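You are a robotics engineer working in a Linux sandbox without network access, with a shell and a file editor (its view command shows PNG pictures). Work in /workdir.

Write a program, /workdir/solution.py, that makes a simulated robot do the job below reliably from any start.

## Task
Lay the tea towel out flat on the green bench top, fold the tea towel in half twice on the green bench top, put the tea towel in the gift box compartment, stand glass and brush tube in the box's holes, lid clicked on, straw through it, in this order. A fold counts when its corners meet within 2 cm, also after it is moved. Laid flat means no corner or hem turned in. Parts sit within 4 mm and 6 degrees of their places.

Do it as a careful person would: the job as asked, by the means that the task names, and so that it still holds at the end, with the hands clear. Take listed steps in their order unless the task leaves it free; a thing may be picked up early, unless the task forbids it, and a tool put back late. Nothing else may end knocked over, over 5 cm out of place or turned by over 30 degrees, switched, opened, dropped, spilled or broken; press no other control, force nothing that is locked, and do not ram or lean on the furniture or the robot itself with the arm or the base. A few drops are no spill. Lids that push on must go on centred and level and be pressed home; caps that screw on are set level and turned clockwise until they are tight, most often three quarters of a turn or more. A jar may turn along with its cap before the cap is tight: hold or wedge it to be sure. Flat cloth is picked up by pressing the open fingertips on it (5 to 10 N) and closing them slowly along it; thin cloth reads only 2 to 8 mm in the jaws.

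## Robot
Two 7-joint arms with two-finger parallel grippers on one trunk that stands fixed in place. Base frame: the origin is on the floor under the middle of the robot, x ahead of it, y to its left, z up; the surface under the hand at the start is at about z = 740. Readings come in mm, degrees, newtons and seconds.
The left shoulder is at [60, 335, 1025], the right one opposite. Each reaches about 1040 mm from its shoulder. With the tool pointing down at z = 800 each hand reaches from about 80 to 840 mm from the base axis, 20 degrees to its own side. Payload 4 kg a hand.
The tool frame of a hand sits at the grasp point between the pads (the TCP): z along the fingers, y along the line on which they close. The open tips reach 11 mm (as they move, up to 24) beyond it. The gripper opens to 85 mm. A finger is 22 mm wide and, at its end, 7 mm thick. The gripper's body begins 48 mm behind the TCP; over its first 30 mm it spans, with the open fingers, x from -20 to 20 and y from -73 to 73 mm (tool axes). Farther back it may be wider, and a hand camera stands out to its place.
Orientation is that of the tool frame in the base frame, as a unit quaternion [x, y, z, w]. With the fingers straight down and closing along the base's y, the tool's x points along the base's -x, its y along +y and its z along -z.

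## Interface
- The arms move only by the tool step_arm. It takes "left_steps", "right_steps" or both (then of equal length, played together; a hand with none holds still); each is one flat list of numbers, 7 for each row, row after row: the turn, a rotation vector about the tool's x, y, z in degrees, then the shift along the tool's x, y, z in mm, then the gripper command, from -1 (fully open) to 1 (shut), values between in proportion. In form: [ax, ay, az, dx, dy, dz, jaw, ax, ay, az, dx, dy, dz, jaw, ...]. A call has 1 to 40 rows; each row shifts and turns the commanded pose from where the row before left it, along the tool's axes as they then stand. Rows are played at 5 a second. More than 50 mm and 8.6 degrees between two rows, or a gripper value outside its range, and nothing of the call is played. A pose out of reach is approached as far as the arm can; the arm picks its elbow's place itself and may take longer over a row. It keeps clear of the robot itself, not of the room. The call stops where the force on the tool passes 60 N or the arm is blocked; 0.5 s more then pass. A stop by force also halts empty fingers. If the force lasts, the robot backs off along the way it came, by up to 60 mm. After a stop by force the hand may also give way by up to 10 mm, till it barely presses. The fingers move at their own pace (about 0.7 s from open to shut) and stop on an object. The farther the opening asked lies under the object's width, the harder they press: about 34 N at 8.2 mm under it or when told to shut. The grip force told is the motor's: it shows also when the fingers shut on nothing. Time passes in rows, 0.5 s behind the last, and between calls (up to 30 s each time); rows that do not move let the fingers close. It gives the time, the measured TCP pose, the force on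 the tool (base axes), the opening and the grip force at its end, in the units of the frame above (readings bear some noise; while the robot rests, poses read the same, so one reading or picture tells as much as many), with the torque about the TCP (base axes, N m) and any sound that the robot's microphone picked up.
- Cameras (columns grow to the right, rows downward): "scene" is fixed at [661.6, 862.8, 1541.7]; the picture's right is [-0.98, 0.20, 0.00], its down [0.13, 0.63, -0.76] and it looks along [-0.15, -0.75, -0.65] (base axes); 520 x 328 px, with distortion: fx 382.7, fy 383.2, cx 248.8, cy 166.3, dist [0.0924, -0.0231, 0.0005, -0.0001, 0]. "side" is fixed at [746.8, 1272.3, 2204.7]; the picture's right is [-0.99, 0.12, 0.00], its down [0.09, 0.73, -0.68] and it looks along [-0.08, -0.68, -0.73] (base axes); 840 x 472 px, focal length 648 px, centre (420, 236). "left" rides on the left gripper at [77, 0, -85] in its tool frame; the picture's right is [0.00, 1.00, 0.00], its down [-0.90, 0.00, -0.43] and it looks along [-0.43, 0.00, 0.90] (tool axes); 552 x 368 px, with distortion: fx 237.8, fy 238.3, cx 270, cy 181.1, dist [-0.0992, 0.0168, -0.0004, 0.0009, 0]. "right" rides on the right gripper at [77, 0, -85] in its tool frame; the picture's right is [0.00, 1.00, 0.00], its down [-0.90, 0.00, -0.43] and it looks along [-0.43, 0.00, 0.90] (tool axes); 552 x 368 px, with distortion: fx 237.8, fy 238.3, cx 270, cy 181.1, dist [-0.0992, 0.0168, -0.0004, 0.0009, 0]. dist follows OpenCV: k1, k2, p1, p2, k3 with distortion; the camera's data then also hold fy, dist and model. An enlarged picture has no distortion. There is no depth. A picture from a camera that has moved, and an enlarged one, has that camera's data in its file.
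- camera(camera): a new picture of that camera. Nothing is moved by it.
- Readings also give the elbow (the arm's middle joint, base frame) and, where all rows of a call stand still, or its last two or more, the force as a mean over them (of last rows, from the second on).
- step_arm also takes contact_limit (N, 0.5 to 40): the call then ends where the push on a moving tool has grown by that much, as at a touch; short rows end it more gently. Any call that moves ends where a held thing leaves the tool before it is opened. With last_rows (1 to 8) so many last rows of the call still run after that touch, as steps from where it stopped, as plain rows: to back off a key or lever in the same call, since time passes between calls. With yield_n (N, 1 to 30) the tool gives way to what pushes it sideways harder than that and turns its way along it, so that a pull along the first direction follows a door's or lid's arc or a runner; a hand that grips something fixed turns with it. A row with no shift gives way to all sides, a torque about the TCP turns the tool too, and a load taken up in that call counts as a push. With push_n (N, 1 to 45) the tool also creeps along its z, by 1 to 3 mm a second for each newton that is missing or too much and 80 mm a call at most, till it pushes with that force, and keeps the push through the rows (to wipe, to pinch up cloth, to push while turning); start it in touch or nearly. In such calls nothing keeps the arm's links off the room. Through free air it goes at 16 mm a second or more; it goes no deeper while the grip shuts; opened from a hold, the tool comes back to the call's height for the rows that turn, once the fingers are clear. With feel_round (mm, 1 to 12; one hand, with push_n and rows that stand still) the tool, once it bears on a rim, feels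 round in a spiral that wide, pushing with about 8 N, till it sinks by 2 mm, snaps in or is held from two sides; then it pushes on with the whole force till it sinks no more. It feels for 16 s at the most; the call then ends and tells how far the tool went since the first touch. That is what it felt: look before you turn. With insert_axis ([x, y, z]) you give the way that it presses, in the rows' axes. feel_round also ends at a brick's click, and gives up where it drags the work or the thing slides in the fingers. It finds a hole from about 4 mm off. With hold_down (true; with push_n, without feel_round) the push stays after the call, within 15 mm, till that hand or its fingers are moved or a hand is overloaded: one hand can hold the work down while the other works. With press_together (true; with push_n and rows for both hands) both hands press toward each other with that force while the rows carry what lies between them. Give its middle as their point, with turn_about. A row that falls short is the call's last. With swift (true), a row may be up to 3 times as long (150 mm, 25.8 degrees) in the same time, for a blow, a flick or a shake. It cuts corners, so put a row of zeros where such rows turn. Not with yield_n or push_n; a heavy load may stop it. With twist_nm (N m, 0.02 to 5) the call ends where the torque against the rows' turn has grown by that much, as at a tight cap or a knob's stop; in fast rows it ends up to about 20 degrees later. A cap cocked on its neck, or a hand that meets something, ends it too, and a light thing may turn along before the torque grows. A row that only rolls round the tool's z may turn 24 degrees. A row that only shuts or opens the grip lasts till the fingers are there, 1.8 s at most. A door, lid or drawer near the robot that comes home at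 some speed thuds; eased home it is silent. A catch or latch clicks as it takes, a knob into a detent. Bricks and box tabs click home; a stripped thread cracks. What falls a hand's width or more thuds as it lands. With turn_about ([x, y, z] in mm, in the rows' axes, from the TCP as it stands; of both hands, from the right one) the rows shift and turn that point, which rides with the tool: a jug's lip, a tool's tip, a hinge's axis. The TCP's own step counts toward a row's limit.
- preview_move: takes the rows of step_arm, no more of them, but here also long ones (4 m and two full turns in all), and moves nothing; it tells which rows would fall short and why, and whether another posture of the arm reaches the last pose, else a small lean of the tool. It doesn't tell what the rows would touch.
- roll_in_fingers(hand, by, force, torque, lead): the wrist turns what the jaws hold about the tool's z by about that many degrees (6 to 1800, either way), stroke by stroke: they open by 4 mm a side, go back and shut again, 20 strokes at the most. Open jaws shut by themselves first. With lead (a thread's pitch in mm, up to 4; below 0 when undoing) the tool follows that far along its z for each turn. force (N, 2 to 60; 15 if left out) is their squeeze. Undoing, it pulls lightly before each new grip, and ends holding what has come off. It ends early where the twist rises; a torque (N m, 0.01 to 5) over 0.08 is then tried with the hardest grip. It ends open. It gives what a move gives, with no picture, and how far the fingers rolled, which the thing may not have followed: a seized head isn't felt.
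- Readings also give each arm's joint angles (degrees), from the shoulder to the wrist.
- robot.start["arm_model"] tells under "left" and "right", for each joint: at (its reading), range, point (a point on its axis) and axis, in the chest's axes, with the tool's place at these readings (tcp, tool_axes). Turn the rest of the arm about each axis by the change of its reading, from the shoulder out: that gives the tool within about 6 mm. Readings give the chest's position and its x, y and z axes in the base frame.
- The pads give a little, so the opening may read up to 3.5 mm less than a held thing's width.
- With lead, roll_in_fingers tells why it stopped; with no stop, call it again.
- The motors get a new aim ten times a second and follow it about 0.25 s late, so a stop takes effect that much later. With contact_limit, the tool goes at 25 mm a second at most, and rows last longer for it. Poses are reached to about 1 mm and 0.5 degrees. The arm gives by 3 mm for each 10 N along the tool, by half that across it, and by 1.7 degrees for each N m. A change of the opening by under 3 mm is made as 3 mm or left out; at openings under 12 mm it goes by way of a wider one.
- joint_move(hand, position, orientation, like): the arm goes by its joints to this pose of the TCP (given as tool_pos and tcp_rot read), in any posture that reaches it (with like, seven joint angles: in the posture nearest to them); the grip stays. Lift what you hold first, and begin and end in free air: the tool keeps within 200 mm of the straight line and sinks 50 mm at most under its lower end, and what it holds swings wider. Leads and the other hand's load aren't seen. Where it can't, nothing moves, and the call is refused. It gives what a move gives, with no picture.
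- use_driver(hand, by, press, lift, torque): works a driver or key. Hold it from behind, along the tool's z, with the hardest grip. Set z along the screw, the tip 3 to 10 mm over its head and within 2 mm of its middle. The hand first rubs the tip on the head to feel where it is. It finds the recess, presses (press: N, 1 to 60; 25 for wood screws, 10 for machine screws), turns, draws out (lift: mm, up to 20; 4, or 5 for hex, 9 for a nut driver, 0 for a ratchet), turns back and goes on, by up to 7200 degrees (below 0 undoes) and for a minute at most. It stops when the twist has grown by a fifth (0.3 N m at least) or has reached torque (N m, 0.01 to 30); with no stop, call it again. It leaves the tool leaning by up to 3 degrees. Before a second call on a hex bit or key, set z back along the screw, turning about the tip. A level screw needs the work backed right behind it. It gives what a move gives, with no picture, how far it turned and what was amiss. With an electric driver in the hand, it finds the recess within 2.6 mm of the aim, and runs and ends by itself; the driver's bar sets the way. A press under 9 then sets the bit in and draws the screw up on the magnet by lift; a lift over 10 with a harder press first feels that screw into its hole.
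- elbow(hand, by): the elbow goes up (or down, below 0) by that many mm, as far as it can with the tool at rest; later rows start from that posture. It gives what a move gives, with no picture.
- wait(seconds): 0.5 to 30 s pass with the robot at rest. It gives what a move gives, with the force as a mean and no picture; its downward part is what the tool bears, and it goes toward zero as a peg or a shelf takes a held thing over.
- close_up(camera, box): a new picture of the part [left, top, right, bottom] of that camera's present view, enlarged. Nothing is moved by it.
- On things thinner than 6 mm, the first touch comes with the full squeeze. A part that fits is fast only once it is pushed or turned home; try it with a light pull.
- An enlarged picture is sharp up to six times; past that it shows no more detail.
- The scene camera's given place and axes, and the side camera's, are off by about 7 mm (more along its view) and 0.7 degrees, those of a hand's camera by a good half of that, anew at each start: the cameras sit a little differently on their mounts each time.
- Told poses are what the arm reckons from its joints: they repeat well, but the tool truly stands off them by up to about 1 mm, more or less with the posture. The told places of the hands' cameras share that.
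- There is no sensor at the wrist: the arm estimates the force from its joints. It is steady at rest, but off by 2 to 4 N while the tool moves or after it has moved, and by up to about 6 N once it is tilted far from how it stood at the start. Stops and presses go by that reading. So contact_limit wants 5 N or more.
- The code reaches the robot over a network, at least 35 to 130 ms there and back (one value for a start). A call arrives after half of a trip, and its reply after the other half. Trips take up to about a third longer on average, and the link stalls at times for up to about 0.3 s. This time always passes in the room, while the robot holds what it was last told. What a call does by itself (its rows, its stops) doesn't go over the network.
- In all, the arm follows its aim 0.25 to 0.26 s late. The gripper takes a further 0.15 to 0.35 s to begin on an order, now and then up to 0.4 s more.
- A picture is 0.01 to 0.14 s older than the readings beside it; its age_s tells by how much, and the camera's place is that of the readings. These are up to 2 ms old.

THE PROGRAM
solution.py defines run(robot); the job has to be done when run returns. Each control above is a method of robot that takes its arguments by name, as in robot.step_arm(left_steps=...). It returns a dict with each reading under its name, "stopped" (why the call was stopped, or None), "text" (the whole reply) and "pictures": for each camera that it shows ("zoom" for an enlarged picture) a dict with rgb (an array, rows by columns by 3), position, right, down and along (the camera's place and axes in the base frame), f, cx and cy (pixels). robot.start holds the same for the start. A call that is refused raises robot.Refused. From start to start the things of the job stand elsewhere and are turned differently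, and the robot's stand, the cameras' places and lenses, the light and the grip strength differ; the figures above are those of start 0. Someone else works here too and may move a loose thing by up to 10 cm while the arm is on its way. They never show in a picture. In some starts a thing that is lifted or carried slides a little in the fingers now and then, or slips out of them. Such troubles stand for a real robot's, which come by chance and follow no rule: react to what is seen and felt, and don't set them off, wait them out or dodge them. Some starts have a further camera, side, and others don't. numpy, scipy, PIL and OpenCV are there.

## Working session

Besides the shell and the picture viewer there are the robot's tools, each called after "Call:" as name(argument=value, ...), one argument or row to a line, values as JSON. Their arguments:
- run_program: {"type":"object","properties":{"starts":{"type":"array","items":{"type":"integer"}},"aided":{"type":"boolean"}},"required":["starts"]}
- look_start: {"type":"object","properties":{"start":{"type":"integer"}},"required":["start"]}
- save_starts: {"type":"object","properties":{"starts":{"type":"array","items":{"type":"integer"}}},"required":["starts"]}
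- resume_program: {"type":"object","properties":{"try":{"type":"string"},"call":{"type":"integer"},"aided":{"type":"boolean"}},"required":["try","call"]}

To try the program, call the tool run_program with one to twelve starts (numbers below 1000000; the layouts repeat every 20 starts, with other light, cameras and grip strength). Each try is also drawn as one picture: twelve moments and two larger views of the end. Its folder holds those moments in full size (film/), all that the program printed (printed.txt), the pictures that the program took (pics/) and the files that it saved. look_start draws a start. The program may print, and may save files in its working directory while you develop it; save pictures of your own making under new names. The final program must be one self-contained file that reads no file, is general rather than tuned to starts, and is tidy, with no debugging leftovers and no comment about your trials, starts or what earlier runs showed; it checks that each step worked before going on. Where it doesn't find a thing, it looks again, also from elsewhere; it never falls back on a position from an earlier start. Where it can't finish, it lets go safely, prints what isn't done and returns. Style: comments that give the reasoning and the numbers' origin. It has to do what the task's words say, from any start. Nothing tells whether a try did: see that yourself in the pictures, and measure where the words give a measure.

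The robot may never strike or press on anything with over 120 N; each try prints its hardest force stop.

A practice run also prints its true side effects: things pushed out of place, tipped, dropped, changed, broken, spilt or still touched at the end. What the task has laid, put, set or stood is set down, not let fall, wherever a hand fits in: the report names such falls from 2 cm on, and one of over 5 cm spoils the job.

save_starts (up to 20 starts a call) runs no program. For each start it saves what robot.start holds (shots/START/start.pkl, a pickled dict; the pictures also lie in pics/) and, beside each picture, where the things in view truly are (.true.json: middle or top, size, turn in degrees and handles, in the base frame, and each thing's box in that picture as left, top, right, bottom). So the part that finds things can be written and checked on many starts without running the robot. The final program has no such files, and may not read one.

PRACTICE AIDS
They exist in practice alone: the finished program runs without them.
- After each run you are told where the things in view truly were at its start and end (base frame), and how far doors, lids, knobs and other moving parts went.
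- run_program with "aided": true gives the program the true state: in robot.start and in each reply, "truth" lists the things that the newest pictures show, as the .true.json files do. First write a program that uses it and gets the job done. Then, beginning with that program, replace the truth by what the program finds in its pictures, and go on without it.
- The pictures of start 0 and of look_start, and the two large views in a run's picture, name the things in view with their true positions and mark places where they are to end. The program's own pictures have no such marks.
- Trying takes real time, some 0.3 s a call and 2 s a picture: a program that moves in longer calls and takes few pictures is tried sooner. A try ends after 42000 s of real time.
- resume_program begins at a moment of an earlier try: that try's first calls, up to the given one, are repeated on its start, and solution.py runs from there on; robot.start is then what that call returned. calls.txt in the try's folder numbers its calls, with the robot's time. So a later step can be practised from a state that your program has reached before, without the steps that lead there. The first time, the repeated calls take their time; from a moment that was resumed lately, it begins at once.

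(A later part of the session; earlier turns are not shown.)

```bash
cd /workdir; cat f/h_rigid.py f/t_rigid.py f/build.sh
```

```text
# ---------------------------------------------------------------- glass, tube, lid and straw
# The left hand takes every part leaned by CAMERA_TILT. That adds 130 mm to its reach, and its camera
# looks straight down on the part in the jaws and on the place ahead. In the tray the fingers point
# from the lid's end to the tube's, which keeps the hand's body off the tall straw. The parts are
# round, so the hand may turn about the vertical on the way.

# top: the feature on its top; tall and wide: its size; home: its usual place along the tray. The
# jaws come with the opening gap and take it depth below its top, ahead mm beyond the TCP. Its foot
# is carried at the height travels, enters the feature place and comes to rest at the height rests.
Part = namedtuple('Part', 'top tall wide home gap depth ahead travels place rests')
FLOOR = BENCH + 4  # of the box
GLASS_STANDING = GLASS._replace(z=FLOOR + 112)
LID_ON = LID._replace(z=GLASS_STANDING.z + 9)
GLASS_PART = Part(GLASS, 112, 56, -18, 80, 30, 0, 820, BIG_HOLE, FLOOR)  # taken under its shoulder
TUBE_PART = Part(TUBE, 112, 21, 108, 42, 16, 0, 915, SMALL_HOLE, FLOOR)  # travels over the straw
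LID_PART = Part(LID, 17, 55, -100, 68, 6, 15.5, 885, GLASS_STANDING, GLASS_STANDING.z - 8)  # by the pads' ends
STRAW_PART = Part(STRAW, 155, 8, 52, 30, 7, 0, 893, LID_ON, FLOOR + 5)  # little of it stands out of the lid


def leaned(point, way, opening=KEEP):
    return np.array([*point, 180 + heading(way), *(CAMERA_TILT * way), opening])


def way_at(xy):
    """The way for the fingers to point at a place in the box: to the right as in the tray, which keeps the
    wrist from folding over the shoulder, and only as far outward as the reach at the straw's height asks."""
    outward = heading(xy - SHOULDER['left'][:2])
    for angle in np.linspace(min(outward, -80), outward, 20):
        if length([*xy, 1045] - WRIST_BACK * finger_axis(CAMERA_TILT * toward(angle)) - SHOULDER['left']) < 660:
            break
    return toward(angle)


def look_down(arms, eyes, thing, near, way):
    """Looks at a feature from close above; if it is not there, searches as far round as it may have been moved."""
    low = max(thing.z + 165, 1030)
    for height, reach in ((low, 45), (1130, 150), (low, 45), (1200, 220), (low, 45)):
        aim = view_aim(near - 12 * way, height, 180 + heading(way), opening=KEEP)
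        arms.move(left=[arms.shifted('left', dz=max(0, 940 - arms.aim['left'][2])), np.r_[aim[:2], max(aim[2], 940), aim[3:]], aim])
        CFG['tag'] = 'down'  #DBG
        sight = find_round(eyes.close(near, thing.z, reach + thing.radius), thing, near, reach)
        if sight and height == low:
            return sight
        near = sight.xy if sight else near
    raise Failed(thing.name + ' was not found')


def pick(arms, eyes, part, near, way):
    """Takes a part with the fingers pointing along way and lifts it straight out. Gives the aim it was taken at."""
    for _ in range(4):
        near = look_down(arms, eyes, part.top, near, way).xy
        grip = leaned([*near, part.top.z - part.depth] - part.ahead * finger_axis(CAMERA_TILT * way), way, part.gap)
        over = grip + [0, 0, part.depth + 32, 0, 0, 0, 0]
        arms.move(left=over, speed=30)
        CFG['tag'] = 'over'  #DBG
        sight = find_round(eyes.close(near, part.top.z, 20 + part.top.radius), part.top, near, 4, share=0.45)
        log('pick', part.top.name, near, sight and np.r_[sight.xy - near, sight.z], [t['centre'][:2] for n, t in eyes.fresh.items() if n.split()[-1] == part.top.name.split()[-1]])  #DBG
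        if not sight or length(sight.xy - near) > 3:
            continue  # moved since the look
        if not arms.move(left=grip, speed=8, contact_limit=10, may_stop=True):
            arms.move(left=arms.shifted('left', opening=0), rest=2)
            log('  grip', arms.opening('left'), arms.state['left_grasp_force'], arms.force('left'), [int(q) for q in arms.state['left_joint angles']])  #DBG
            if abs(arms.opening('left') - part.wide + 1) < 3.5:
                lift = part.travels - (part.top.z - part.tall)
                arms.move(left=[arms.shifted('left', dz=30), arms.shifted('left', dz=lift)], speed=[12, 35])
                return grip
        arms.move(left=[arms.shifted('left', opening=part.gap), over], speed=20)
    raise Failed(part.top.name + ' could not be gripped')


def foot_in_hand(arms, eyes, part):
    """Where the middle of the held part's foot is, from the TCP."""
    if arms.opening('left') < part.wide - 6:
        raise Failed(part.top.name + ' slipped out of the fingers')
    tcp = arms.position('left')
    top = tcp + part.ahead * finger_axis(arms.aim['left'][4:6]) + [0, 0, part.depth]
    CFG['tag'] = 'hand'  #DBG
    if part is STRAW_PART: eyes.close(top[:2], top[2], 40); log('  straw', [(np.array(t['centre']) - top + [0, 0, part.tall / 2], t['tilt']) for n, t in eyes.fresh.items() if n.split()[-1] == 'straw'])  #DBG
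    if part is not STRAW_PART:  # its dark bore does not show between the dark fingers
        picture = eyes.close(top[:2], top[2], 22 + part.top.radius)
        for z in top[2] - np.array([0, 5, 10, 16]):
            sight = find_round(picture, part.top, top[:2], 12, z, share=0.4)
            if sight:
                true_z = z if part is TUBE_PART else sight.z  # the cap is too small to tell its distance
                seen = np.array([*picture.place(picture.pixel(sight.xy, z), true_z), true_z])
                log('  in hand', seen - top, 'w', arms.opening('left'), [(np.round(np.array(t['centre']) - top + [0, 0, part.tall / 2], 1).tolist(), t['tilt']) for n, t in eyes.fresh.items() if n.split()[-1] == part.top.name.split()[-1]])  #DBG
                # This look is good to 3 mm and the grip to 1 mm: so it counts only if the part has slid.
                top = seen if length(seen - top) > 4 else top
                break
        else: log('  in hand: not seen')  #DBG
    return top - [0, 0, part.tall] - tcp


def lower(arms, z, foot):
    """Lowers the held part until it touches or its foot is at height z; gives the foot's height."""
    arms.move(left=arms.shifted('left', dz=z - foot[2] - arms.aim['left'][2]), speed=5, contact_limit=8, may_stop=True)
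    log('  lowered', arms.position('left') + foot, 'to', z, arms.force('left'))  #DBG
    return arms.position('left')[2] + foot[2]


def set_in(arms, eyes, part, near):
    """Carries the held part to its place and lowers it in until it rests. Gives the place, or None if the
    part does not go in; it is then still held, at its travelling height."""
    place = part.place
    for attempt in range(3):
        way = way_at(near)
        height = part.travels + part.tall - part.depth
        for search in (25, 150):
            # From this far back the held part does not hide the place.
            arms.move(left=leaned([*(near - (42 + place.radius) * way), height], way), speed=35)
            CFG['tag'] = 'place'  #DBG
            sight = find_round(eyes.close(near, place.z, search + place.radius), place, near, search)
            if sight:
                break
            height += 50
        if not sight:
            return None
        log('set', part.top.name, sight.xy, 'moved', sight.xy - near, 'z', sight.z, [int(q) for q in arms.state['left_joint angles']])  #DBG
        moved, near = length(sight.xy - near), sight.xy
        if moved > 25:
            continue  # look at it squarely first
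        foot = foot_in_hand(arms, eyes, part)
        at = lambda z: leaned([*near, z] - foot, way)
        arms.move(left=[at(part.travels), at(place.z + 20)], speed=30)
        foot = foot_in_hand(arms, eyes, part)
        arms.move(left=at(place.z + 16), speed=10)
        entered = (place.z + part.rests) / 2
        if lower(arms, part.rests - 4, foot) > entered:
            down = arms.rotation('left').inv().apply([0, 0, -1]).tolist()
            arms.move(left=arms.shifted('left'), rest=2, push_n=10, feel_round=4 + 3 * attempt, insert_axis=down, may_stop=True)
            log('  felt', arms.position('left') + foot - [*near, 0], arms.force('left'))  #DBG
            if lower(arms, part.rests - 4, foot) > entered:
                arms.move(left=arms.shifted('left', dz=part.travels - place.z), speed=20)
                continue
        arms.move(left=[arms.shifted('left', opening=part.gap), arms.shifted('left', dz=part.depth + 45)], speed=15)
        return near
    return None


def stand(arms, eyes, part, tray, near):
    """Takes a part from the tray to its place, checks it there and gives where it stands."""
    grip = pick(arms, eyes, part, tray.centre + part.home * tray.axis, tray.axis)
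    lifted = arms.aim['left'].copy()
    place = set_in(arms, eyes, part, near)
    if place is None:
        arms.move(left=[lifted, np.r_[grip[:2], grip[2] + 40, lifted[3:]]], speed=30)
        arms.move(left=np.r_[grip[:6], 0], speed=5, contact_limit=8, may_stop=True)
        arms.move(left=[arms.shifted('left', opening=part.gap), arms.shifted('left', dz=120)], speed=20)
        raise Failed(part.top.name + ' did not go into its place and was put back')
    top = part.top._replace(z=part.rests + part.tall)
    if part is STRAW_PART:
        # Seen from aside, the straw's grey top stands against the orange lid, clear of the bore.
        arms.move(left=view_aim(place - 50 * way_at(place), top.z + 175, 180 + heading(way_at(place))))
        CFG['tag'] = 'straw'  #DBG
        orange = is_orange(eyes.close(place, top.z, 40).colour(square(place, 2, 0.5), top.z)).mean()
        log('CHECK straw', orange, [(t['centre'], t['tilt']) for n, t in eyes.fresh.items() if n.split()[-1] == 'straw'])  #DBG
        if orange > 0.7:
            raise Failed('the straw does not stand in the lid')
        return place
    sight = look_down(arms, eyes, top, place, way_at(place))
    log('CHECK', part.top.name, sight.xy - place, sight.z, [(t['centre'], t['tilt']) for n, t in eyes.fresh.items() if n.split()[-1] == part.top.name.split()[-1]])  #DBG
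    if part is not TUBE_PART and sight.z > top.z + 8:
        raise Failed(top.name + ' stands too high')
    return sight.xy


def snapped(arms):
    return 'snap' in arms.heard or 'click' in arms.heard


def press_lid(arms, eyes, xy):
    """Presses the lid with both fingertips, one on each side of its bore, until it clicks."""
    way = unit(xy - SHOULDER['left'][:2])
    lean = lean_to_reach('left', np.array([*xy, LID_ON.z + 50]), reach=650)
    # If the hand leans, the tips' lowest edges go on the lid's diameter, so that it is pressed level.
    sine = np.sin(np.radians(length(lean)))
    edge = tip_length(26) * finger_axis(lean) - (10 * np.array([*way, sine]) if sine > 0.02 else 0)
    at = lambda z: [*([*xy, z] - edge), 180 + heading(way), *lean, 26]
    arms.move(left=[at(LID_ON.z + 45), at(LID_ON.z + 14)], speed=25)
    arms.move(left=at(LID_ON.z - 5), speed=3, contact_limit=6, may_stop=True)
    log('  touch', arms.position('left') + edge - [*xy, 0], arms.force('left'), lean)  #DBG
    down = arms.rotation('left').inv().apply([0, 0, -1]).tolist()
    for force in (15, 25, 35, 45):
        if not snapped(arms):
            arms.move(left=arms.shifted('left'), rest=8, push_n=force, insert_axis=down, may_stop=True)
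            log('  press', force, arms.position('left') + edge - [*xy, 0], arms.force('left'))  #DBG
    arms.move(left=at(LID_ON.z + 50), speed=20)
    s = look_down(arms, eyes, LID_ON, xy, way_at(xy)); log('CHECK lid', s.xy - xy, s.z, eyes.fresh.get('dark gift lid', {}).get('foot_top_z'))  #DBG


def stand_parts(arms, eyes):
    box, tray = survey(arms, eyes)
    glass = stand(arms, eyes, GLASS_PART, tray, box.big)
    stand(arms, eyes, TUBE_PART, tray, box.small)
    arms.heard = ''
    glass = stand(arms, eyes, LID_PART, tray, glass)
    for _ in range(2):
        if not snapped(arms):
            press_lid(arms, eyes, glass)
    log('LID', snapped(arms))  #DBG
    stand(arms, eyes, STRAW_PART, tray, glass)


def run(robot):
    try:
        arms = Arms(robot); eyes = Eyes(arms)
        box, tray = survey(arms, eyes)
        eyes.calibrate('left', tray.centre)
        stand_parts(arms, eyes)
        log('DONE', arms.state['time_s'], 'real', round(time.time() - T0))
    except Exception: log('LOST', traceback.format_exc())
#!/bin/bash
# usage: build.sh tail [python lines]
cd /workdir/f; (cat [a-s]_*.py $1.py; echo "$2") > ../solution.py; python3 -m py_compile ../solution.py
```

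```bash
cd /workdir; cat dev/cloth.py; cat dev/exp8.py
```

```text
class Lost(Exception): pass
CFG = dict(W=58, ins=23, press=2.4, rel='soft', more=20, drag=90, conv=8, end='par', cend='perp')
def mv(A, **kw):
    r = A.move(**kw)
    if r['stopped']: raise Lost(r['stopped'])
    return r
def perp(u): return np.array([-u[1], u[0]])
def turn(v, a): c, s = dirv(a); return np.array([c * v[0] - s * v[1], s * v[0] + c * v[1]])
def tip_aim(h, g, dz, yaw, w, lean=None, d=None, least=0):
    """aim that puts the lowest edge of the fingertips dz over the bench at g"""
    if lean is None: lean = lean_for(h, [g[0], g[1], 764 + dz], d, least)
    z = orient(yaw, *lean).apply([0, 0, 1]); t = np.radians(np.linalg.norm(lean))
    return np.array([*(np.array([g[0], g[1], 740 + dz + 9 * np.sin(t)]) - tip(w) * z), yaw, *lean, w])
def tip_at(A, h): return A.pos(h) + A.rot(h).apply([0, 0, tip(A.at[h][6])])
def along_tool(h, g, yaw):
    d = dirv(yaw); return d if d @ (np.asarray(g) - SH[h][:2]) > 0 else -d
def pinch(A, spots, tag, thick=0, rise=0):
    """spots: hand -> (start xy, end xy, yaw, opening)"""
    press = CFG['press'] - thick; n = int(np.ceil((max(s[3] for s in spots.values()) - 14) / 11.5))
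    def L(h, f, dz, fj=None):
        g0, g1, yaw, W = spots[h]; wd = lambda f: W + (14 - W) * f if f <= 1 else 0
        side = np.linalg.norm(g1 - g0) > 15
        tilt = unit(g1 - g0) * (2 + np.degrees(rise / W)) if side else np.zeros(2)
        if side and np.linalg.norm(g1 - SH[h][:2]) > 715 and unit(g1 - g0) @ unit(g1 - SH[h][:2]) > 0.7:
            tilt = lean_for(h, [*g1, 764], g1 - g0, 2, 724); tilt *= min(1, 7 / np.linalg.norm(tilt))
        lean = tilt + lean_for(h, np.array([*g1, 764]) - 309.5 * np.r_[np.radians(tilt), 0], along_tool(h, g0, yaw), reach=724)
        if CFG.get('apart'):
            o = unit(spots['left' if h == 'right' else 'right'][0] - g0) if len(spots) > 1 else np.zeros(2); lean = lean + o * max(0, CFG['apart'] - (lean - tilt) @ o)
        a = tip_aim(h, g0 + (g1 - g0) * min(1, (W - wd(f)) / (W - 4)), dz, yaw, wd(f), lean)
        a[2] += np.radians(np.linalg.norm(tilt)) * max(0, wd(f) / 2 - 9) * 0.6 if not rise else rise * (1 - 0.5 * wd(f) / W) - 0.8
        if fj is not None: a[6] = wd(fj)
        return a
    for k in range(3):
        A.move(v=[45, 30], keep=True, **{h: [L(h, 0, 55), L(h, 0, 9)] for h in spots})
        if not A.last['stopped'] and max(np.linalg.norm(A.pos(h) - L(h, 0, 9)[:3]) for h in spots) < 4: break
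    A.move(v=6, keep=True, **{h: L(h, 0, -press) for h in spots}); f0 = {h: A.last[h + '_wrist_force'][2] for h in spots}; t0 = A.last['time_s']
    F = [*np.linspace(0, 1, n + 1), 2, 2]
    P = {h: [L(h, f, -press, fj) for f, fj in zip(F, F[1:])] + [L(h, 2, -press + 2), L(h, 2, 3), L(h, 2, 13), L(h, 2, 25)] for h in spots}
    for h in spots:
        d = spots[h][1] - spots[h][0]
        if np.linalg.norm(d) > 15: P[h][0][:2] += 2.0 * unit(d)
        else:
            for i in range(n + 1): P[h][i][:2] += (2 if i == 0 else (-1) ** i) * dirv(spots[h][2])
    r2 = A.move(**P)
    if r2['stopped'] and 'left the tool' in r2['stopped']: r2 = A.move(**{h: [L(h, 2, 3), L(h, 2, 13), L(h, 2, 25)] for h in spots})
    ok = {h: 0.8 < r2[h + '_gripper_width'] < 25 for h in spots}
    for h in spots: log('PINCH', tag, h, 'OK' if ok[h] else 'MISS', 'W', spots[h][3], 'lean', A.at[h][4:6].round().astype(int).tolist(), 'F', f0[h], 'w', r2[h + '_gripper_width'], r2[h + '_grasp_force'], 'Fxy', r2[h + '_wrist_force'][:2], 'dt', round(r2['time_s'] - t0, 1))
    return ok
def grab(A, find, hands, tag, thick=0, rise=0):
    todo = list(hands); got = {}
    for k in range(3):
        spots = find(k); got.update({h: spots[h] for h in todo})
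        ok = pinch(A, {h: spots[h] for h in todo}, tag, thick, rise)
        todo = [h for h in todo if not ok[h]]
        if not todo: return got
    raise Lost('no grip ' + tag)
def spot(p, e, n, kind, k, yaw):
    """p corner; e along the held hem; n into the cloth"""
    if kind == 'perp':
        W = 52 + 8 * k; g = p + CFG['side'] * e + (W / 2 - 6) * n; g1 = g + (W / 2 - 4) * n; d = e
    else:
        ins, W = kind; g = p + (ins + 4 * k) * unit(e + n); d = e + n; g1 = g + CFG['conv'] * e; W = min(84, W + 8 * k)
    a = yaw + (ang(d) - yaw + 90) % 180 - 90
    return g, g1, a, W
def release(A, hs, under=0, how=None, back=None):
    how = how or CFG['rel']; G = {h: tip_at(A, h)[:2] for h in hs}
    def at(h, ww, dz, f=0, wj=None):
        a = A.at[h]; y = orient(*a[3:6]).apply([0, 1, 0])
        b = tip_aim(h, G[h] + (f * back[h] if back else 0), dz + under + abs(y[2]) * ww / 2, a[3], ww, a[4:6])
        if wj is not None: b[6] = wj
        return b
    if how == 'soft':
        z = CFG['drop']; P = {h: [at(h, 0, z + 5), at(h, 0, z), at(h, 0, z, 0, 34), at(h, 34, z + 1, .6), at(h, 34, z + 11, .6), at(h, 34, 40, .6), at(h, 34, 85, .6)] for h in hs}
    else:
        P = {h: [at(h, 0, 9), at(h, 0, 3), at(h, 0, -1), at(h, 0, -1, .1, 18), at(h, 18, -1, .35, 36), at(h, 36, -1, .7, 54), at(h, 54, -1, 1), at(h, 54, 0, 1.01), at(h, 54, 10, 1), at(h, 54, 40, 1), at(h, 54, 85, 1)] for h in hs}
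    t = A.last['time_s']; A.move(**P); log('release', how, round(A.last['time_s'] - t, 1))
def view_aim(h, c, z, yaw=180, w=85):
    d = -dirv(yaw); R = orient(yaw, *(10 * d))
    return np.array([*(np.array([c[0], c[1], z]) - R.apply([77, 0, -85])), yaw, *(10 * d), w])
NV = [0]
def shot(tag, r): NV[0] += 1; return save(f's{NV[0]:02d}_{tag}', r)
OPEN = [0]
def top(A, c, z, tag, **other):
    A.move(left=view_aim('left', c, z), **other)
    if A.last['stopped']: A.move(left=view_aim('left', c, z), **other)
    r = A.r.close_up(camera='left', box=[100, 0, 440, 226])
    log(tag, 't', A.last['time_s'], 'real %.0f' % (time.time() - T0))
    c = tw(shot(tag, r))
    if c is not None:
        OPEN[0] = truth(r)['tea towel']['lies_open']
        import json; json.dump(dict({k: np.asarray(v).tolist() for k, v in r['pictures']['zoom'].items() if k != 'rgb'}, corners=c.tolist()), open(f's{NV[0]:02d}_{tag}.json', 'w'))
    return c if c is not None else now(A)
def now(A, tag=None, cams=('left', 'right', 'scene')):
    for cam in cams:
        r = A.r.camera(camera=cam); t = truth(r).get('tea towel')
        if t:
            if tag: log('  ', tag, np.array(t['own_corners']).astype(int).tolist(), 'tips', [tip_at(A, h).round().astype(int).tolist() for h in SH]); shot(tag, r)
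            return np.array(t['own_corners'])
def hands(A, tag): log(tag, [(A.last[h + '_gripper_width'], A.last[h + '_grasp_force'], A.last[h + '_wrist_force'][:2], int(A.last[h + '_joint angles'][6])) for h in SH])

class Pair:
    """two hands on one hem; pose = middle xy, fingertip height, heading right->left, spacing"""
    def __init__(s, A):
        s.A = A; R, L = tip_at(A, 'right'), tip_at(A, 'left')
        a = ang(L - R); s.pose = np.array([*(R + L)[:2] / 2, (R[2] + L[2]) / 2 - 740, a, np.linalg.norm((L - R)[:2])])
        s.off = {h: A.at[h][3] - a for h in SH}
    def aims(s, p):
        return {h: tip_aim(h, p[:2] + sg * p[4] / 2 * dirv(p[3]), p[2], p[3] + s.off[h], 0) for h, sg in (('left', 1), ('right', -1))}
    def go(s, poses, v=45, hold=0):
        P = {h: [] for h in SH}; V = []
        for p, vv in zip(poses, v if np.ndim(v) else [v] * len(poses)):
            p = np.where(np.isnan(p), s.pose, p); d = p - s.pose
            n = int(np.ceil(max(1e-6, (np.linalg.norm(d[:3]) + abs(np.radians(d[3])) * p[4] / 2 + abs(d[4]) / 2) / vv, abs(d[3]) / 7)))
            for i in range(1, n + 1):
                for h, a in s.aims(s.pose + d * i / n).items(): P[h].append(a)
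                V.append(49)
            s.pose = p
        return mv(s.A, v=V, hold=hold, **P)
def gaps(c, pairs): return [(c[i] - c[j])[:2].round().astype(int).tolist() for i, j in pairs]
def take_edge(A, find, side, kinds, yaws, tag, thick=0):
    def spots(k):
        pR, pL = find(k); u = unit(pL - pR); n = side * perp(u)
        return {'right': spot(pR, u, n, kinds[0], k, yaws[0]), 'left': spot(pL, -u, n, kinds[1], k, yaws[1])}
    return grab(A, spots, SH, tag, thick)
def s_fold(A, pR, pL, length, M, a, tag, target, under, kind, hyst):
    """pick hem pR-pL (cloth to its left), fold so that the hem's middle ends at M with heading a"""
    got = take_edge(A, lambda k: (pR, pL), 1, (kind, kind), (-150, 150), tag)
    now(A, tag + '_held')
    P = Pair(A); D = P.pose[4] - 4; a0 = ang(pL - pR)
    offs = {h: turn(got[h][1] - p, -a0) + hyst * [sg, 1] for h, p, sg in (('right', pR, 1), ('left', pL, -1))}
    s = -perp(dirv(a)); ins = (offs['left'][1] + offs['right'][1]) / 2; Lg = length - ins; half = length / 2; n0 = perp(dirv(a0))
    pose = lambda ds, z: [*(M + ds * s), z, a, D]
    P.go([[*(P.pose[:2] + n0 * 0.25 * Lg), 0.55 * Lg, N, D], pose(CFG['drag'] + 20, Lg + 30)], v=38, hold=4); hands(A, 'hang'); now(A, tag + '_hang')
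    laid = half + 15
    P.go([pose(CFG['drag'] - 70, Lg - 40), pose(-laid - 35, Lg - laid), pose(-half * 0.55 - ins / 2, half * 0.38), pose(-50 - ins, 40)], v=25); c = now(A, tag + '_near')
    tR, tL = target(c); a1 = ang(tL - tR)
    gR, gL = tR + turn(offs['right'], a1), tL + turn(offs['left'], a1)
    P.go([[*(gR + gL) / 2, 16 + under, ang(gL - gR), min(D + 8, np.linalg.norm(gL - gR))]], v=15); hands(A, 'placed'); now(A, tag + '_over')
    release(A, SH, under, back={h: turn(got[h][0] - got[h][1], a - a0) for h in SH})
def stroke(A, g0, g1, dz, yaw, h='left'):
    T = lambda g, z: tip_aim(h, g, z, yaw, 0)
    A.move(v=[45, 30, 5, 4, 10, 45], **{h: [T(g0, 60), T(g0, 12), T(g0, dz), T(g1, dz), T(g1, 20), T(g1, 60)]})
def run(robot):
    try: work(robot)
    except Lost as e: log('LOST', e)
    except Exception:
        import traceback; log('LOST crash', traceback.format_exc())
MATE = {0: 3, 3: 0, 1: 2, 2: 1}
class Hold:
    """hands on one line; pose = middle xy, fingertip height, heading of the line, spacing, tilt toward its left"""
    def __init__(s, A, hs, b=None):
        s.A = A; s.hs = list(hs); T = {h: tip_at(A, h) for h in hs}; m = np.mean(list(T.values()), 0); D = 0
        if len(s.hs) == 2: d = (T['left'] - T['right'])[:2]; b = ang(d); D = np.linalg.norm(d)
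        s.pose = np.array([*m[:2], m[2] - 740, b, D, 0]); s.off = {h: A.at[h][3] - b for h in hs}; s.least = {h: 0 for h in hs}
    def aims(s, p, w=0, up=0):
        out = {}
        for h in s.hs:
            sg = 1 if h == 'left' else -1; g = p[:2] + sg * p[4] / 2 * dirv(p[3]); lean = p[5] * perp(dirv(p[3]))
            if p[4]: lean = lean - sg * dirv(p[3]) * np.clip((190 - p[4]) / 4.5, 0, 20)
            lean = lean + lean_for(h, np.array([*g, 764 + p[2]]) - 309.5 * np.r_[np.sin(np.radians(lean)), np.cos(np.radians(np.linalg.norm(lean))) * -1 + 1], g - SH[h][:2], s.least[h] * (p[2] > 120))
            a = tip_aim(h, g, p[2], p[3] + s.off[h], w, lean); a[:3] -= up * orient(*a[3:6]).apply([0, 0, 1]); out[h] = a
        return out
    def go(s, poses, v=45, hold=0):
        P = {h: [] for h in s.hs}
        for p, vv in zip(poses, v if np.ndim(v) else [v] * len(poses)):
            p = np.where(np.isnan(p), s.pose, p); d = p - s.pose
            n = int(np.ceil(max(1e-6, (np.linalg.norm(d[:3]) + abs(np.radians(d[3])) * p[4] / 2 + abs(d[4]) / 2) / vv, abs(d[3]) / 7, abs(d[5]) / 7)))
            for i in range(1, n + 1):
                for h, a in s.aims(s.pose + d * i / n).items(): P[h].append(a)
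            s.pose = p
        return mv(s.A, v=49, hold=hold, **P)
    def let_go(s):
        seq = [(0, 0, 26), (26, 2, 26), (26, 6, 26), (26, 20, 26), (26, 45, 26), (26, 85, 26)]
        P = {h: [] for h in s.hs}
        for w, up, wj in seq:
            for h, a in s.aims(s.pose, w, up).items(): a[6] = wj; P[h].append(a)
        s.A.move(**P)
        s.A.move(**{h: rel(s.A, h, dz=50) for h in s.hs})
def lay(A, P, end, b, sg, free, tag, floor=0, rim=False):
    """drag the hanging cloth down so that the grip ends at end, travelling to the left (sg=1) or right of heading b"""
    t = sg * perp(dirv(b)); T = -sg * CFG['tilt']; D = P.pose[4] - 2 * (P.pose[4] > 0)
    at = lambda back, z, tilt: [*(end - back * t), z + floor, b, D, tilt]
    if rim:
        P.go([[N, N, free + 85, N, D, 0], at(rim + 35, free + 80, 0), at(rim + 35, free + 15, 0)], v=36, hold=3); now(A, tag + '_hang'); hands(A, 'hang')
        P.go([at(rim - 25, free + 10, 0), at(free * .55, free * .55, T * .5), at(25, 30, T), at(0, 13, T)], v=22)
    else:
        P.go([[N, N, free + 35, N, D, 0], at(free + CFG['more'], free + 30, 0)], v=36, hold=3); now(A, tag + '_hang'); hands(A, 'hang')
        P.go([at(free + CFG['more'] - 60, free - 25, 0), at(free * .5, free * .45, T * .5), at(20, 24, T), at(0, 12, T)], v=22)
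    now(A, tag + '_laid'); P.let_go()
def report(tag, c, pairs, b):
    log(tag, 'gaps along/across crease', [turn((c[i] - c[j])[:2], -b).round().astype(int).tolist() for i, j in pairs], 'max', int(max(np.linalg.norm(c[i] - c[j]) for i, j in pairs)))
def near_yaw(a, y): return y + (a - y + 90) % 180 - 90
ALL = [(0, 1), (0, 2), (0, 3), (1, 2), (1, 3), (2, 3)]
def folds(A, c, y0, T, ref):
    V = CFG['V']; away = aim('right', [400, y0 - 200, 1000], -135, w=85)
    o = np.argsort(c[:, 0]); nr, fr = [s[np.argsort(c[s, 1])] for s in (o[:2], o[2:])]
    Lx, Ly = (435, 290) if V == 3 else (290, 435); tr = nr if ref == 'near' else fr
    u = unit((c[tr[1]] - c[tr[0]])[:2]); b = ang(u); m = c[tr, :2].mean(0) + perp(u) * Lx / 2 * (-1 if ref == 'near' else 1)
    log('middle', m, 'mean', c.mean(0))
    g = {'right': m - (Ly / 2 - 22) * u, 'left': m + (Ly / 2 - 22) * u}; W = CFG['W1']
    grab(A, lambda k: {h: (g[h], g[h], near_yaw(b, -90 if h == 'right' else 270), W + 8 * k) for h in SH}, SH, 'f1'); now(A, 'f1_held')
    P = Hold(A, SH); free = Lx / 2 - W / 2
    if V == 1: b = 90; end = np.array([XE + 110., y0 + 217]); sg = 1
    else: b = 10; end = np.array([XE + 40 + Ly / 2, y0 + 45 + Ly * .09]); sg = -1
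    lay(A, P, end, b, sg, free, 'f1'); t = sg * perp(dirv(b)); m = end - t * (free - W / 2) / 2
    c = top(A, m + [30, 0], 1130, 'fold1', right=away); report('FOLD1', c, [(nr[0], fr[0]), (nr[1], fr[1])], b)
    pR, pL = c[[nr[0], fr[0]], :2].mean(0), c[[nr[1], fr[1]], :2].mean(0); u = unit(pL - pR); t = sg * perp(u); hem = (pR + pL) / 2; wide = Lx / 2 - 6; W = CFG['W2']
    if V == 1:
        hs = ['left']; g = {'left': hem + t * wide * CFG['across']}; b0 = near_yaw(ang(t), 180); yaw = {'left': b0}; b = b0; sg = -1 if perp(dirv(b))[1] < 0 else 1
        end = np.array([XE + 190., y0 + 290])
    else:
        hs = SH; g = {'left': hem + 18 * t, 'right': hem + (wide - 18) * t}; b0 = None; yaw = {h: near_yaw(ang(t), -90 if h == 'right' else 270) for h in SH}; b = 90; sg = 1
        end = np.array([XE + 270., y0 + 30 + wide / 2])
    CFG['apart'] = np.clip((190 - wide + 36) / 4.5, 0, 20) * (V > 1)
    grab(A, lambda k: {h: (g[h], g[h], yaw[h], W) for h in hs}, hs, 'f2', thick=CFG['th2']); now(A, 'f2_held')
    P = Hold(A, hs, b0); free = Ly / 2 - W / 2
    lay(A, P, end, b, sg, free, 'f2'); t = sg * perp(dirv(b)); m = end - t * (free - W / 2) / 2
    c = top(A, m + [20, 0], 1040, 'fold2', right=away); report('FOLD2', c, ALL, b)
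    u = dirv(b); s = (c[:, :2].mean(0) - end) @ u
    crease = c[:, :2].mean(0) + t * (Ly / 2 - 8) - np.sign(s) * u * wide / 2; W = CFG['W3']
    K = T['gift box compartment']; C = np.array(K['top'][:2]); long = V < 3
    tb = dirv(K['yaw'] + 90 * long); tb = tb * np.sign(tb @ (([60, 335] if V == 1 else [60, 0]) - C)); dl = (ang(tb) - ang(t) + 180) % 360 - 180
    if V > 1 and not -10 < b + dl < 170: tb = -tb; dl = (ang(tb) - ang(t) + 180) % 360 - 180
    def sp(k):
        out = {}
        for h in hs:
            p = crease + (u * (wide / 2 - 20) * (1 if h == 'left' else -1) if V > 1 else 0); g0 = p - t * (W / 2 - 14)
            out[h] = (g0, g0 - t * (W / 2 - 4), near_yaw(b, {'right': -90, 'left': 270}[h] if V > 1 else 180 - dl / 2), W)
        return out
    grab(A, sp, hs, 'carry', rise=7); now(A, 'c_held')
    P = Hold(A, hs, b); free = Ly / 2 - (W - 14); room = 280 if long else 218; rim = free + (room - Ly / 2) / 2 + 5
    lay(A, P, C + tb * (rim - room / 2), b + dl, sg, free, 'c', floor=8, rim=rim)
    c = top(A, C, 1060, 'box', right=aim('right', [400, -330, 1050], -135, w=85)); report('BOX', c, ALL, b + dl)
def is_flat(c):
    s = [np.linalg.norm(c[i] - c[(i + 1) % 4]) for i in range(4)]
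    return OPEN[0] > 0.9 and min(s[0], s[2]) > 270 and min(s[1], s[3]) > 410
def curtain(A, y0, out, D, long=True):
    P = Hold(A, SH); y = y0 + (217 if long else 145); H = 262 if long else 407
    if out:
        P.least['right'] = 25
        P.go([[N, N, H * .5, N, N, 0], [XE + 70, y, H + 55, 90, D, 0], [XE - 35, y, H + 45, 90, D, 0], [XE - 35, y, H - 45, 90, D, 0]], v=38, hold=3); hands(A, 'curtain'); now(A, 'hang')
        P.go([[XE + 60, y, H - 60, 90, D, 0], [XE + H + 45, y, 16, 90, D, 0]], v=26)
    else:
        P.go([[N, N, 130, N, N, 0], [XE + 470, y, 325, 90, D, 0]], v=40, hold=4); hands(A, 'curtain'); now(A, 'hang')
        P.go([[XE + 450, y, 280, 90, D, 0], [XE + 70, y, 16, 90, D, 0]], v=26)
    hands(A, 'laid'); now(A, 'laid')
def work(robot):
    global XE
    A = Arms(robot); T = truth(robot.start); L = layout(T)
    V, k = {1: (3, 0), 7: (3, 1), 10: (3, 2), 5: (3, 3), 8: (2, 0), 9: (2, 1), 12: (2, 2), 14: (2, 3), 2: (1, 0), 3: (1, 1), 6: (1, 2), 13: (1, 3)}[L]
    CFG.update(V=V, side=24, drop=10, tilt=[35, 35, 35, 15][k], more=70, W1=[46, 62][k % 2], W2=[84, 66][k // 2], th2=[1.5, 0][k % 2], across=[.5, .55, .45, .5][k], W3=[80, 62][(k + 1) // 2 % 2], r1=['press', 'press', 'soft', 'press'][k], apart=0)
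    log('layout', L, CFG)
    ymax = lambda b: b['centre'][1] + b['size'][0] / 2 * abs(np.sin(np.radians(b['yaw']))) + b['size'][1] / 2 * abs(np.cos(np.radians(b['yaw'])))
    y0 = max(190, ymax(T['gift box']) + 55, ymax(T['narrow parts tray']) + 55); XE = xe = T['green bench top']['top'][0] - 400; log('y0', y0)
    m = np.array(T['tea towel']['centre'])
    c = top(A, m, 1100, 'heap', right=aim('right', [400, -20, 1050], -90, w=85))
    i0 = 0; p0 = np.array([xe + 130, y0 + 10]); p1 = np.array([xe + 490, min(y0 + 560, 800)]); a = ang(p1 - p0)
    def f(k):
        cc = now(A) if k else c
        d = unit((cc[i0] - m)[:2]); g = cc[i0, :2] - (22 + 5 * k) * d; return {'left': (g, g, A.near(ang(d) + 180, 170), 58 + 8 * k)}
    grab(A, f, ['left'], 'first')
    mv(A, left=[rel(A, 'left', dz=100), aim('left', [*p0, 1310], a + 180, least=30)], hold=3)
    mv(A, v=38, left=aim('left', [*p1, 790], a + 180), right=view_aim('right', np.minimum(p1 - 470 * dirv(a), [420, 300]), 1040, a - 180))
    c = now(A, 'tip', ('right', 'left')); i2 = (i0 + 2) % 4; d02 = np.linalg.norm(c[i2] - c[i0]); log('LONG', d02)
    def f(k):
        cc = now(A) if k else c
        d = unit((cc[i2] - cc[i0])[:2]); g = cc[i2, :2] - (18 + 5 * k) * d; return {'right': (g, g, ang(d), 58 + 8 * k)}
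    grab(A, f, ['right'], 'tip')
    P = Pair(A); D = min(472, P.pose[4] + 12); y = min(y0 + 20 + D / 2, 790 - D / 2)
    P.go([[N, N, 110, N, N], [xe + 430, y, 270, 90, D]], v=40, hold=2); hands(A, 'diag')
    P.go([[xe + 95, y, 16, 90, D]], v=32)
    release(A, ['left'], 0, 'soft')
    c = top(A, [xe + 210, y], 1170, 'diag'); i1 = MATE[i2]
    def f(k):
        cc = now(A) if k else c; e = unit((cc[i2] - cc[i1])[:2])
        return {'left': spot(cc[i1, :2], e, -perp(e), 'perp', k, 240)}
    got = grab(A, f, ['left'], 'third')
    curtain(A, y0, True, 435 - CFG['side'] - 30 - 3); release(A, SH, 0, CFG['r1'], back={'left': np.array([22., 0]), 'right': np.zeros(2)})
    away = aim('right', [xe + 150, y0 - 150, 1000], -135, w=85)
    c = top(A, [xe + 190, y0 + 217], 1170, 'pass1', right=away); ref = 'near'; log('FLAT1', is_flat(c))
    if V == 3:
        o = np.argsort(c[:, 1])[:2]; o = o[np.argsort(c[o, 0])]; o = np.argsort(c[:, 0])[:2]; o = o[np.argsort(c[o, 1])]
        r = np.argsort(c[:, 1])[:2]; r = r[np.argsort(c[r, 0])]
        got = take_edge(A, lambda k: (c[r[0], :2], c[r[1], :2]), 1, ('perp', 'perp'), (-150, 150), 'short')
        P = Hold(A, SH); P.go([[N, P.pose[1] + 100, 230, N, N, 0], [XE + 200, y0 + 145, 460, 90, N, 0]], v=38)
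        curtain(A, y0, True, P.pose[4] - 2, False); release(A, SH, 0, 'press', back={h: np.array([22., 0]) for h in SH})
        c = top(A, [xe + 280, y0 + 145], 1230, 'pass2', right=away); log('FLAT2', is_flat(c))
    elif not is_flat(c):
        o = np.argsort(c[:, 0])[:2]; o = o[np.argsort(c[o, 1])]
        got = take_edge(A, lambda k: (c[o[0], :2], c[o[1], :2]), -1, ('perp', 'perp'), (-90, 270), 'edge')
        curtain(A, y0, False, Pair(A).pose[4] - 1); release(A, SH, 0, 'press', back={h: got[h][0] - got[h][1] for h in SH})
        c = top(A, [xe + 200, y0 + 217], 1170, 'pass2', right=away); ref = 'far'; log('FLAT2', is_flat(c))
    folds(A, c, y0, T, ref)
```

```bash
cd /workdir; cat dev/clamp.py dev/exp11a.py dev/second.py
```

```text
def near_yaw(a, y): return y + (a - y + 90) % 180 - 90
ALL = [(0, 1), (0, 2), (0, 3), (1, 2), (1, 3), (2, 3)]
def report(tag, c, pairs, b):
    log(tag, 'gaps along/across', [turn((c[i] - c[j])[:2], -b).round().astype(int).tolist() for i, j in pairs], 'max', int(max(np.linalg.norm(c[i] - c[j]) for i, j in pairs)))
def slide(A, path, dz, v=14, W=85, tag='slide'):
    """press the open fingertips down at path[0] = (x, y, yaw) and wipe along the path"""
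    T = lambda p, z: tip_aim('left', p[:2], z, p[2], W, d=along_tool('left', p[:2], p[2]))
    A.move(v=[45, 30], keep=True, left=[T(path[0], 60), T(path[0], 16)])
    A.move(v=6, keep=True, left=T(path[0], dz)); f = A.last['left_wrist_force']
    P = []
    for p, q in zip(path, path[1:]):
        p, q = np.array(p), np.array(q); n = int(np.ceil(max(np.linalg.norm((q - p)[:2]) / v, abs(q[2] - p[2]) / 5)))
        P += [T(p + (q - p) * i / n, dz) for i in range(1, n + 1)]
    A.move(keep=True, hold=1, left=P); log(tag, 'F', f, A.last['left_wrist_force'])
    A.move(v=[8, 40], left=[T(path[-1], 14), T(path[-1], 70)])
def pad_aim(P, yaw, lean, w, wj=None):
    """aim that puts the tip of the lower pad at P"""
    R = orient(yaw, *lean); z, n = R.apply([0, 0, 1]), R.apply([0, 1, 0]); n = n * np.sign(n[2])
    return np.array([*(np.array(P, float) - tip(w) * z + w / 2 * n), yaw, *lean, w if wj is None else wj])
def clamp(A, y, tag, b=0, tilt=57, W=70):
    at = lambda dx, dz, w, wj=None, t=tilt: pad_aim([*([XE - 11 * abs(np.sin(np.radians(b))), y] + dx * dirv(b)), 740 + dz], 270 + b, t * dirv(b), w, wj)
    A.move(left=[at(-60, 70, W, t=30), at(-65, -10, W), at(-60, -42, W)], keep=True); look(A, tag + '_before', [XE - 10, y, 735])
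    A.move(v=14, keep=True, left=[at(-6, -42, W)]); look(A, tag + '_under', [XE - 10, y, 735])
    ws = np.linspace(W, 0, 7)
    A.move(v=11, keep=True, left=[at(-6, -2, W)] + [at(-6, -2, w) for w in ws[1:]] + [at(-6, 0, 0), at(-6, 2, 0), at(-6, 4, 0)])
    r = A.last; log('CLAMP', tag, 'w', r['left_gripper_width'], r['left_grasp_force'], 'F', r['left_wrist_force'], 'q', [int(x) for x in r['left_joint angles']])
    if not 1 < r['left_gripper_width'] < 20: raise Lost('clamp')
    return look(A, tag + '_shut', [XE - 10, y, 735])
def look(A, tag, P=None, half=90):
    r = zoom(A, 'left', tip_at(A, 'left') if P is None else P, half); shot(tag, r); t = truth(r).get('tea towel')
    c = np.array(t['own_corners']) if t else now(A)
    log('  ', tag, c.astype(int).tolist(), 'tip', tip_at(A, 'left'))
    return c
def held(g, z, tilt, u, yaw):
    """closed fingertips at g, z over the bench, pointing along u by tilt"""
    lean = tilt * np.asarray(u, float)
    for k in range(50):
        a = tip_aim('left', g, z, yaw, 0, lean)
        if np.linalg.norm(a[:3] - 309.5 * orient(*a[3:6]).apply([0, 0, 1]) - SH['left']) < 712: break
        lean = lean + unit(np.asarray(g) - SH['left'][:2])
    return tip_aim('left', g, z, yaw, 0, lean)
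def go(A, aims, v, **k):
    for i in range(3):
        r = A.move(v=v, left=aims, keep=True, **k)
        if not r['stopped']: return
        aims = np.atleast_2d(aims); j = int(np.argmin(np.linalg.norm(aims[:, :3] - A.pos('left'), axis=1))); aims = aims[j:]
    raise Lost('stopped')
def arc(f, keys, n=3):
    keys = np.array(keys, float); out = []
    for p, q in zip(keys, keys[1:]): out += [f(*(p + (q - p) * i / n)) for i in range(1, n + 1)]
    return out
def unclamp(A, back):
    a = A.at['left']; R = orient(*a[3:6]); z = R.apply([0, 0, 1]); P = tip_at(A, 'left'); u = -unit(z[:2])
    at = lambda d, up, w, wj=None: pad_aim(P + [*(d * u), up], a[3], a[4:6], w, wj)
    A.move(v=10, keep=True, left=[at(0, 2, 0, 24), at(1, 2, 24), at(3, 2, 24), at(10, 3, 24), at(back, 12, 24)])
    A.move(v=35, left=[at(back + 10, 45, 24), at(back + 10, 70, 24)])
def run(robot):
    try: work(robot)
    except Lost as e: log('LOST', e)
    except Exception:
        import traceback; log('LOST crash', traceback.format_exc())
def to_plane(pic, uv, z):
    uv = np.atleast_2d(uv).astype(float); d = np.array(pic['along']) + np.outer((uv[:, 0] - pic['cx']) / pic['f'], pic['right']) + np.outer((uv[:, 1] - pic['cy']) / pic['f'], pic['down'])
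    return (np.array(pic['position']) + d * ((z - pic['position'][2]) / d[:, 2])[:, None])[:, :2]
def outline(pic):
    im = pic['rgb'].astype(float); m = ((im[..., 0] > 95) & (im[..., 0] > .8 * im[..., 1])).astype(np.uint8)
    m = cv2.morphologyEx(m, cv2.MORPH_CLOSE, np.ones((3, 3)))
    return to_plane(pic, max(cv2.findContours(m, cv2.RETR_EXTERNAL, cv2.CHAIN_APPROX_NONE)[0], key=cv2.contourArea)[:, 0], 744)
def near_end(A, p, tag):
    A.move(left=view_aim('left', p, 1060)); r = A.r.close_up(camera='left', box=[100, 0, 440, 226]); c = tw(shot(tag, r))
    if r['pictures']['zoom']['rgb'] is None: return c, np.array([XE + 20., 630]), np.array([1., 0])
    P = outline(r['pictures']['zoom']); P = P[P[:, 0] < P[:, 0].min() + 110]
    (cx, cy), (w, h), a = cv2.minAreaRect(P.astype(np.float32)); u = dirv((a + 45) % 90 - 45); s, t = P @ u, P @ perp(u)
    m = u * np.percentile(s, 8) + perp(u) * (t.min() + t.max()) / 2; log('end', m, ang(u), 'width', t.max() - t.min())
    return c, m, u
def work(robot):
    global XE
    A = Arms(robot); r = robot.camera(camera='left'); T = truth(r); T.update(truth(robot.camera(camera='scene'))); T.update(truth(robot.camera(camera='right'))); XE = 230.
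    A.at['left'][3] = 180
    CFG.update(over=24, off=68, path='high', tilt=50, diag=34); CFG.update(VAR)
    c = np.array(T['tea towel']['own_corners']); nr, fr = ends(c); Y = 620; wide = 140; over = CFG['over']
    frame = lambda c: (c[nr, :2].mean(0), c[fr, :2].mean(0), unit(c[nr, :2].mean(0) - c[fr, :2].mean(0)))
    pn, pf, u = frame(c); m = (pn + pf) / 2 + perp(u) * wide / 2; b = ang(u) % 360
    slide(A, [[*m, b + 90], [XE + 290, Y, 270]], 0.5, tag='turn')
    c, m, u = near_end(A, [XE + 150, Y + 30], 'turned')
    slide(A, [[*(m + 50 * u), 180 + ang(u)], [XE + 70, Y + 20, 180]], 0.5, tag='pull')
    c, m, u = near_end(A, [XE + 100, Y + 20], 'pulled')
    slide(A, [[*(m + 60 * u), 180 + ang(u)], [XE + 60 - over, Y + 20, 180]], 0.5, tag='pull'); c = now(A, 'over', ('left',)); report('PULLED', c, [nr, fr], 180)
    g0 = np.array([XE, c[nr, 1].mean() - CFG['off']]); c = clamp(A, g0[1], 'k1'); d_in = over - 6
    pn, pf, u = frame(c); u = -u; b = ang(u); H = lambda x, z, t: held(g0 + x * u, z, t, u, 270 + b); T2 = CFG['tilt']
    if CFG['path'] == 'high': keys = [(-6, 8, 57), (-60, 60, 55), (-120, 100, 50), (-70, 170, 20), (20, 170, -15), (100, 110, -45), (150, 50, -T2)]
    else: keys = [(-6, 8, 57), (-60, 40, 57), (-165, 50, 57), (-140, 95, 20), (-90, 100, -20), (0, 70, -T2), (150, 45, -T2)]
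    go(A, arc(H, keys[:5]), 30); look(A, 'f2_mid', half=170); go(A, arc(H, keys[4:]), 30)
    c = look(A, 'f2_near', half=170); pf = c[fr, :2].mean(0); g = pf - d_in * u - CFG['off'] * perp(u)
    go(A, held(g, 10, -T2, u, 270 + b), 14); look(A, 'f2_over', half=130)
    unclamp(A, 30); A.move(left=[N, N, 900, N, 0, 0, N]); m = pf + turn([-105, -wide / 2], b)
    c = top(A, m + [20, 0], 1040, 'fold2'); stack('FOLD2', c, b + 90, [*nr, *fr])
def ends(c):
    o = np.argsort(np.linalg.norm(c - c[0], axis=1)); a, b = o[:2], o[2:]
    return (a, b) if c[a, 1].mean() - c[a, 0].mean() > c[b, 1].mean() - c[b, 0].mean() else (b, a)
def spread(c): return max(np.linalg.norm(c[i] - c[j]) for i, j in ALL)
def stack(tag, c, b, order):
    m = c[:, :2].mean(0); log(tag, 'max', int(spread(c)), 'along/across', [turn(c[i, :2] - m, -b).round().astype(int).tolist() for i in order], 'z', [int(c[i, 2] - 740) for i in order])
def slow_pinch(A, g, yaw, W, dz, step, stop=0, up=0):
    T = lambda z, w, wj=None: np.r_[tip_aim('left', g, z, yaw, w)[:6], w if wj is None else wj]
    A.move(v=[45, 30], keep=True, left=[T(55, W), T(12, W)]); A.move(v=5, keep=True, left=T(dz, W)); f0 = A.last['left_wrist_force'][2]; t0 = A.last['time_s']
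    ws = np.linspace(W, max(stop, 14), int(np.ceil((W - max(stop, 14)) / step)) + 1)
    P = [T(dz, a, b) for a, b in zip(ws, ws[1:])]
    for i, p in enumerate(P): p[:2] += (-1) ** i * 0.9 * dirv(yaw)
    A.move(keep=True, left=P); f1 = A.last['left_wrist_force'][2]; look(A, 'hump', [*(g - 50 * dirv(yaw)), 755], 60)
    A.move(keep=True, left=[T(dz + up, ws[-1]), T(dz + up, ws[-1], 0), T(dz + up, 0), T(dz + up + 2, 0)], hold=2)
    r = A.last; log('SLOW', W, 'F', f0, f1, 'w', r['left_gripper_width'], r['left_grasp_force'], 'dt', round(r['time_s'] - t0, 1))
def fold2(A, c, hem_side):
    """hem_side: unit vector from the first crease to the hems"""
    Y = 640; wide = 141; nr, fr = ends(c); pn, pf = c[nr, :2].mean(0), c[fr, :2].mean(0); u = unit(pn - pf); n = perp(u) * np.sign(perp(u) @ hem_side)
    g = (pn + pf) / 2 - n * wide * CFG['across']; W = CFG['W2']; yaw = near_yaw(ang(n), 180)
    log('before', c.astype(int).tolist()); yaw = A.near(ang(-n), 200)
    if CFG['slow']: slow_pinch(A, g, yaw, W, *CFG['slow'])
    else: grab(A, lambda k: {'left': (g, g, yaw, W + 6 * k)}, ['left'], 'f2', thick=CFG['th2'])
    look(A, 'f2_held', [*(g + 50 * n), 765], 60); go(A, rel(A, 'left', dz=70), 15); look(A, 'f2_up', [*(g + 50 * n), 825], 80); log('w', A.last['left_gripper_width'], A.last['left_grasp_force'])
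    cam_is_hem = -dirv(yaw) @ n < 0; cam_is_hem = dirv(yaw) @ n < 0
    side = 1 if cam_is_hem else -1      # hems at +y when the yaw is 270
    plus = turn([1, 0], yaw - 270)      # this half ends on top
    top_, low = (nr, fr) if u @ plus > 0 else (fr, nr)
    lo = lambda p: sorted(p, key=lambda i: c[i, 2])
    order = [*lo(low)[::-1], *lo(top_)]
    H = lambda x, z, t, dy=0: held([XE + x, Y + dy], z, t, [1, 0], 270); free = 217 - W / 2
    go(A, rel(A, 'left', dz=free - 60), 36)
    for i, how in enumerate(CFG['lays']):
        if i: go(A, arc(H, [(free + 45, 12, -35), (free - 20, 110, -15), (free - 90, free + 30, 0)]), 36)
        if how == 'edge':
            go(A, [H(-40, free + 30, 0), H(-40, 75, 0)], 36, hold=3); now(A, 'hang', ('scene', 'left'))
            go(A, arc(H, [(-40, 75, 0), (30, 55, -15), (free, 30, -35), (free + 45, 12, -35)]), 20)
        elif how == 'high':
            go(A, [H(-30, free + 30, 0), H(-30, free - 50, 0)], 36, hold=3)
            go(A, arc(H, [(-30, free - 50, 0), (40, free - 60, 0), (free - 40, 70, -25), (free + 45, 12, -35)]), 20)
        else:
            go(A, H(15, free + 30, 0), 36, hold=3)
            go(A, arc(H, [(15, free + 30, 0), (50, free - 25, 0), (45 + free * .5, free * .45, -18), (free + 25, 24, -35), (free + 45, 12, -35)]), 22)
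        stack('LAY ' + how, now(A, 'lay', ('left',)), 90, order)
    if CFG.get('quick'): raise Lost('done')
    unclamp(A, 30); A.move(left=[N, N, 900, N, 0, 0, N])
    c = top(A, [XE + 150, Y], 1040, 'fold2'); stack('FOLD2', c, 90, order)
    return c, side, order, np.array([XE + 45 + 217 - W / 2 + 15, Y])
def carry(A, c, side, order, crease, T):
    wide = 141; p = c[:, :2].mean(0); q = crease - p; b0 = ang(q) + side * np.degrees(np.arctan2(wide * CFG['across'], 212)); th = CFG['diag']
    lg, sh = dirv(b0), -side * perp(dirv(b0)); g = p + 85 * lg + wide / 2 * sh; b1 = side * th
    Yc = 640 + side * (0 if th else CFG['off']); p1 = np.array([XE - CFG['over'], Yc]); g1 = p1 + turn(g - p, b1 - b0)
    slide(A, [[*g, 180 + b0], [*g1, 180 + b1]], 4, tag='pull2'); c = top(A, [XE + 100, 640], 1040, 'pulled2'); stack('PULLED2', c, 90 + b1, order)
    y = c[:, 1].mean() - side * (0 if th else CFG['off']); c = clamp(A, y, 'k2'); stack('CLAMPED2', c, 90, order)
    hold_at = turn(np.array([XE - 6, y]) - (p1 + turn(106 * lg + wide / 2 * sh, b1 - b0)), -b1)   # from the stack's middle, in its frame
    K = T['gift box compartment']; C = np.array(K['top'][:2]); u = dirv(K['yaw'] + 90); u = u * np.sign(u @ (C - [60, 335]))
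    end = C + 22 * u + turn(hold_at, ang(u)); u = turn(u, -b1); yaw = 270 + ang(u); free = (261 if th else 217) - CFG['over'] + 6
    H = lambda x, z, t: held([XE + x, y], z, t, [1, 0], 270); B = lambda s, z, t: held(end + s * u, z, t, u, yaw)
    go(A, arc(H, [(-6, 8, 57), (-10, 120, 35), (60, free + 90, 10)]), 40, right=aim('right', [400, -330, 1050], -135, w=85))
    go(A, [B(free + 45, free + 85, 10), B(free + 45, free + 10, 10)], 40, hold=3); now(A, 'c_hang', ('scene', 'left'))
    go(A, arc(B, [(free + 45, free + 10, 10), (free - 20, free + 5, 10), (free * .55, free * .55, 25), (25, 38, 40), (0, 18, 40)]), 22); look(A, 'c_laid', half=130)
    unclamp(A, 25)
    c = top(A, C, 1060, 'box'); stack('BOX', c, ang(u) + b1 + 90, order)
```

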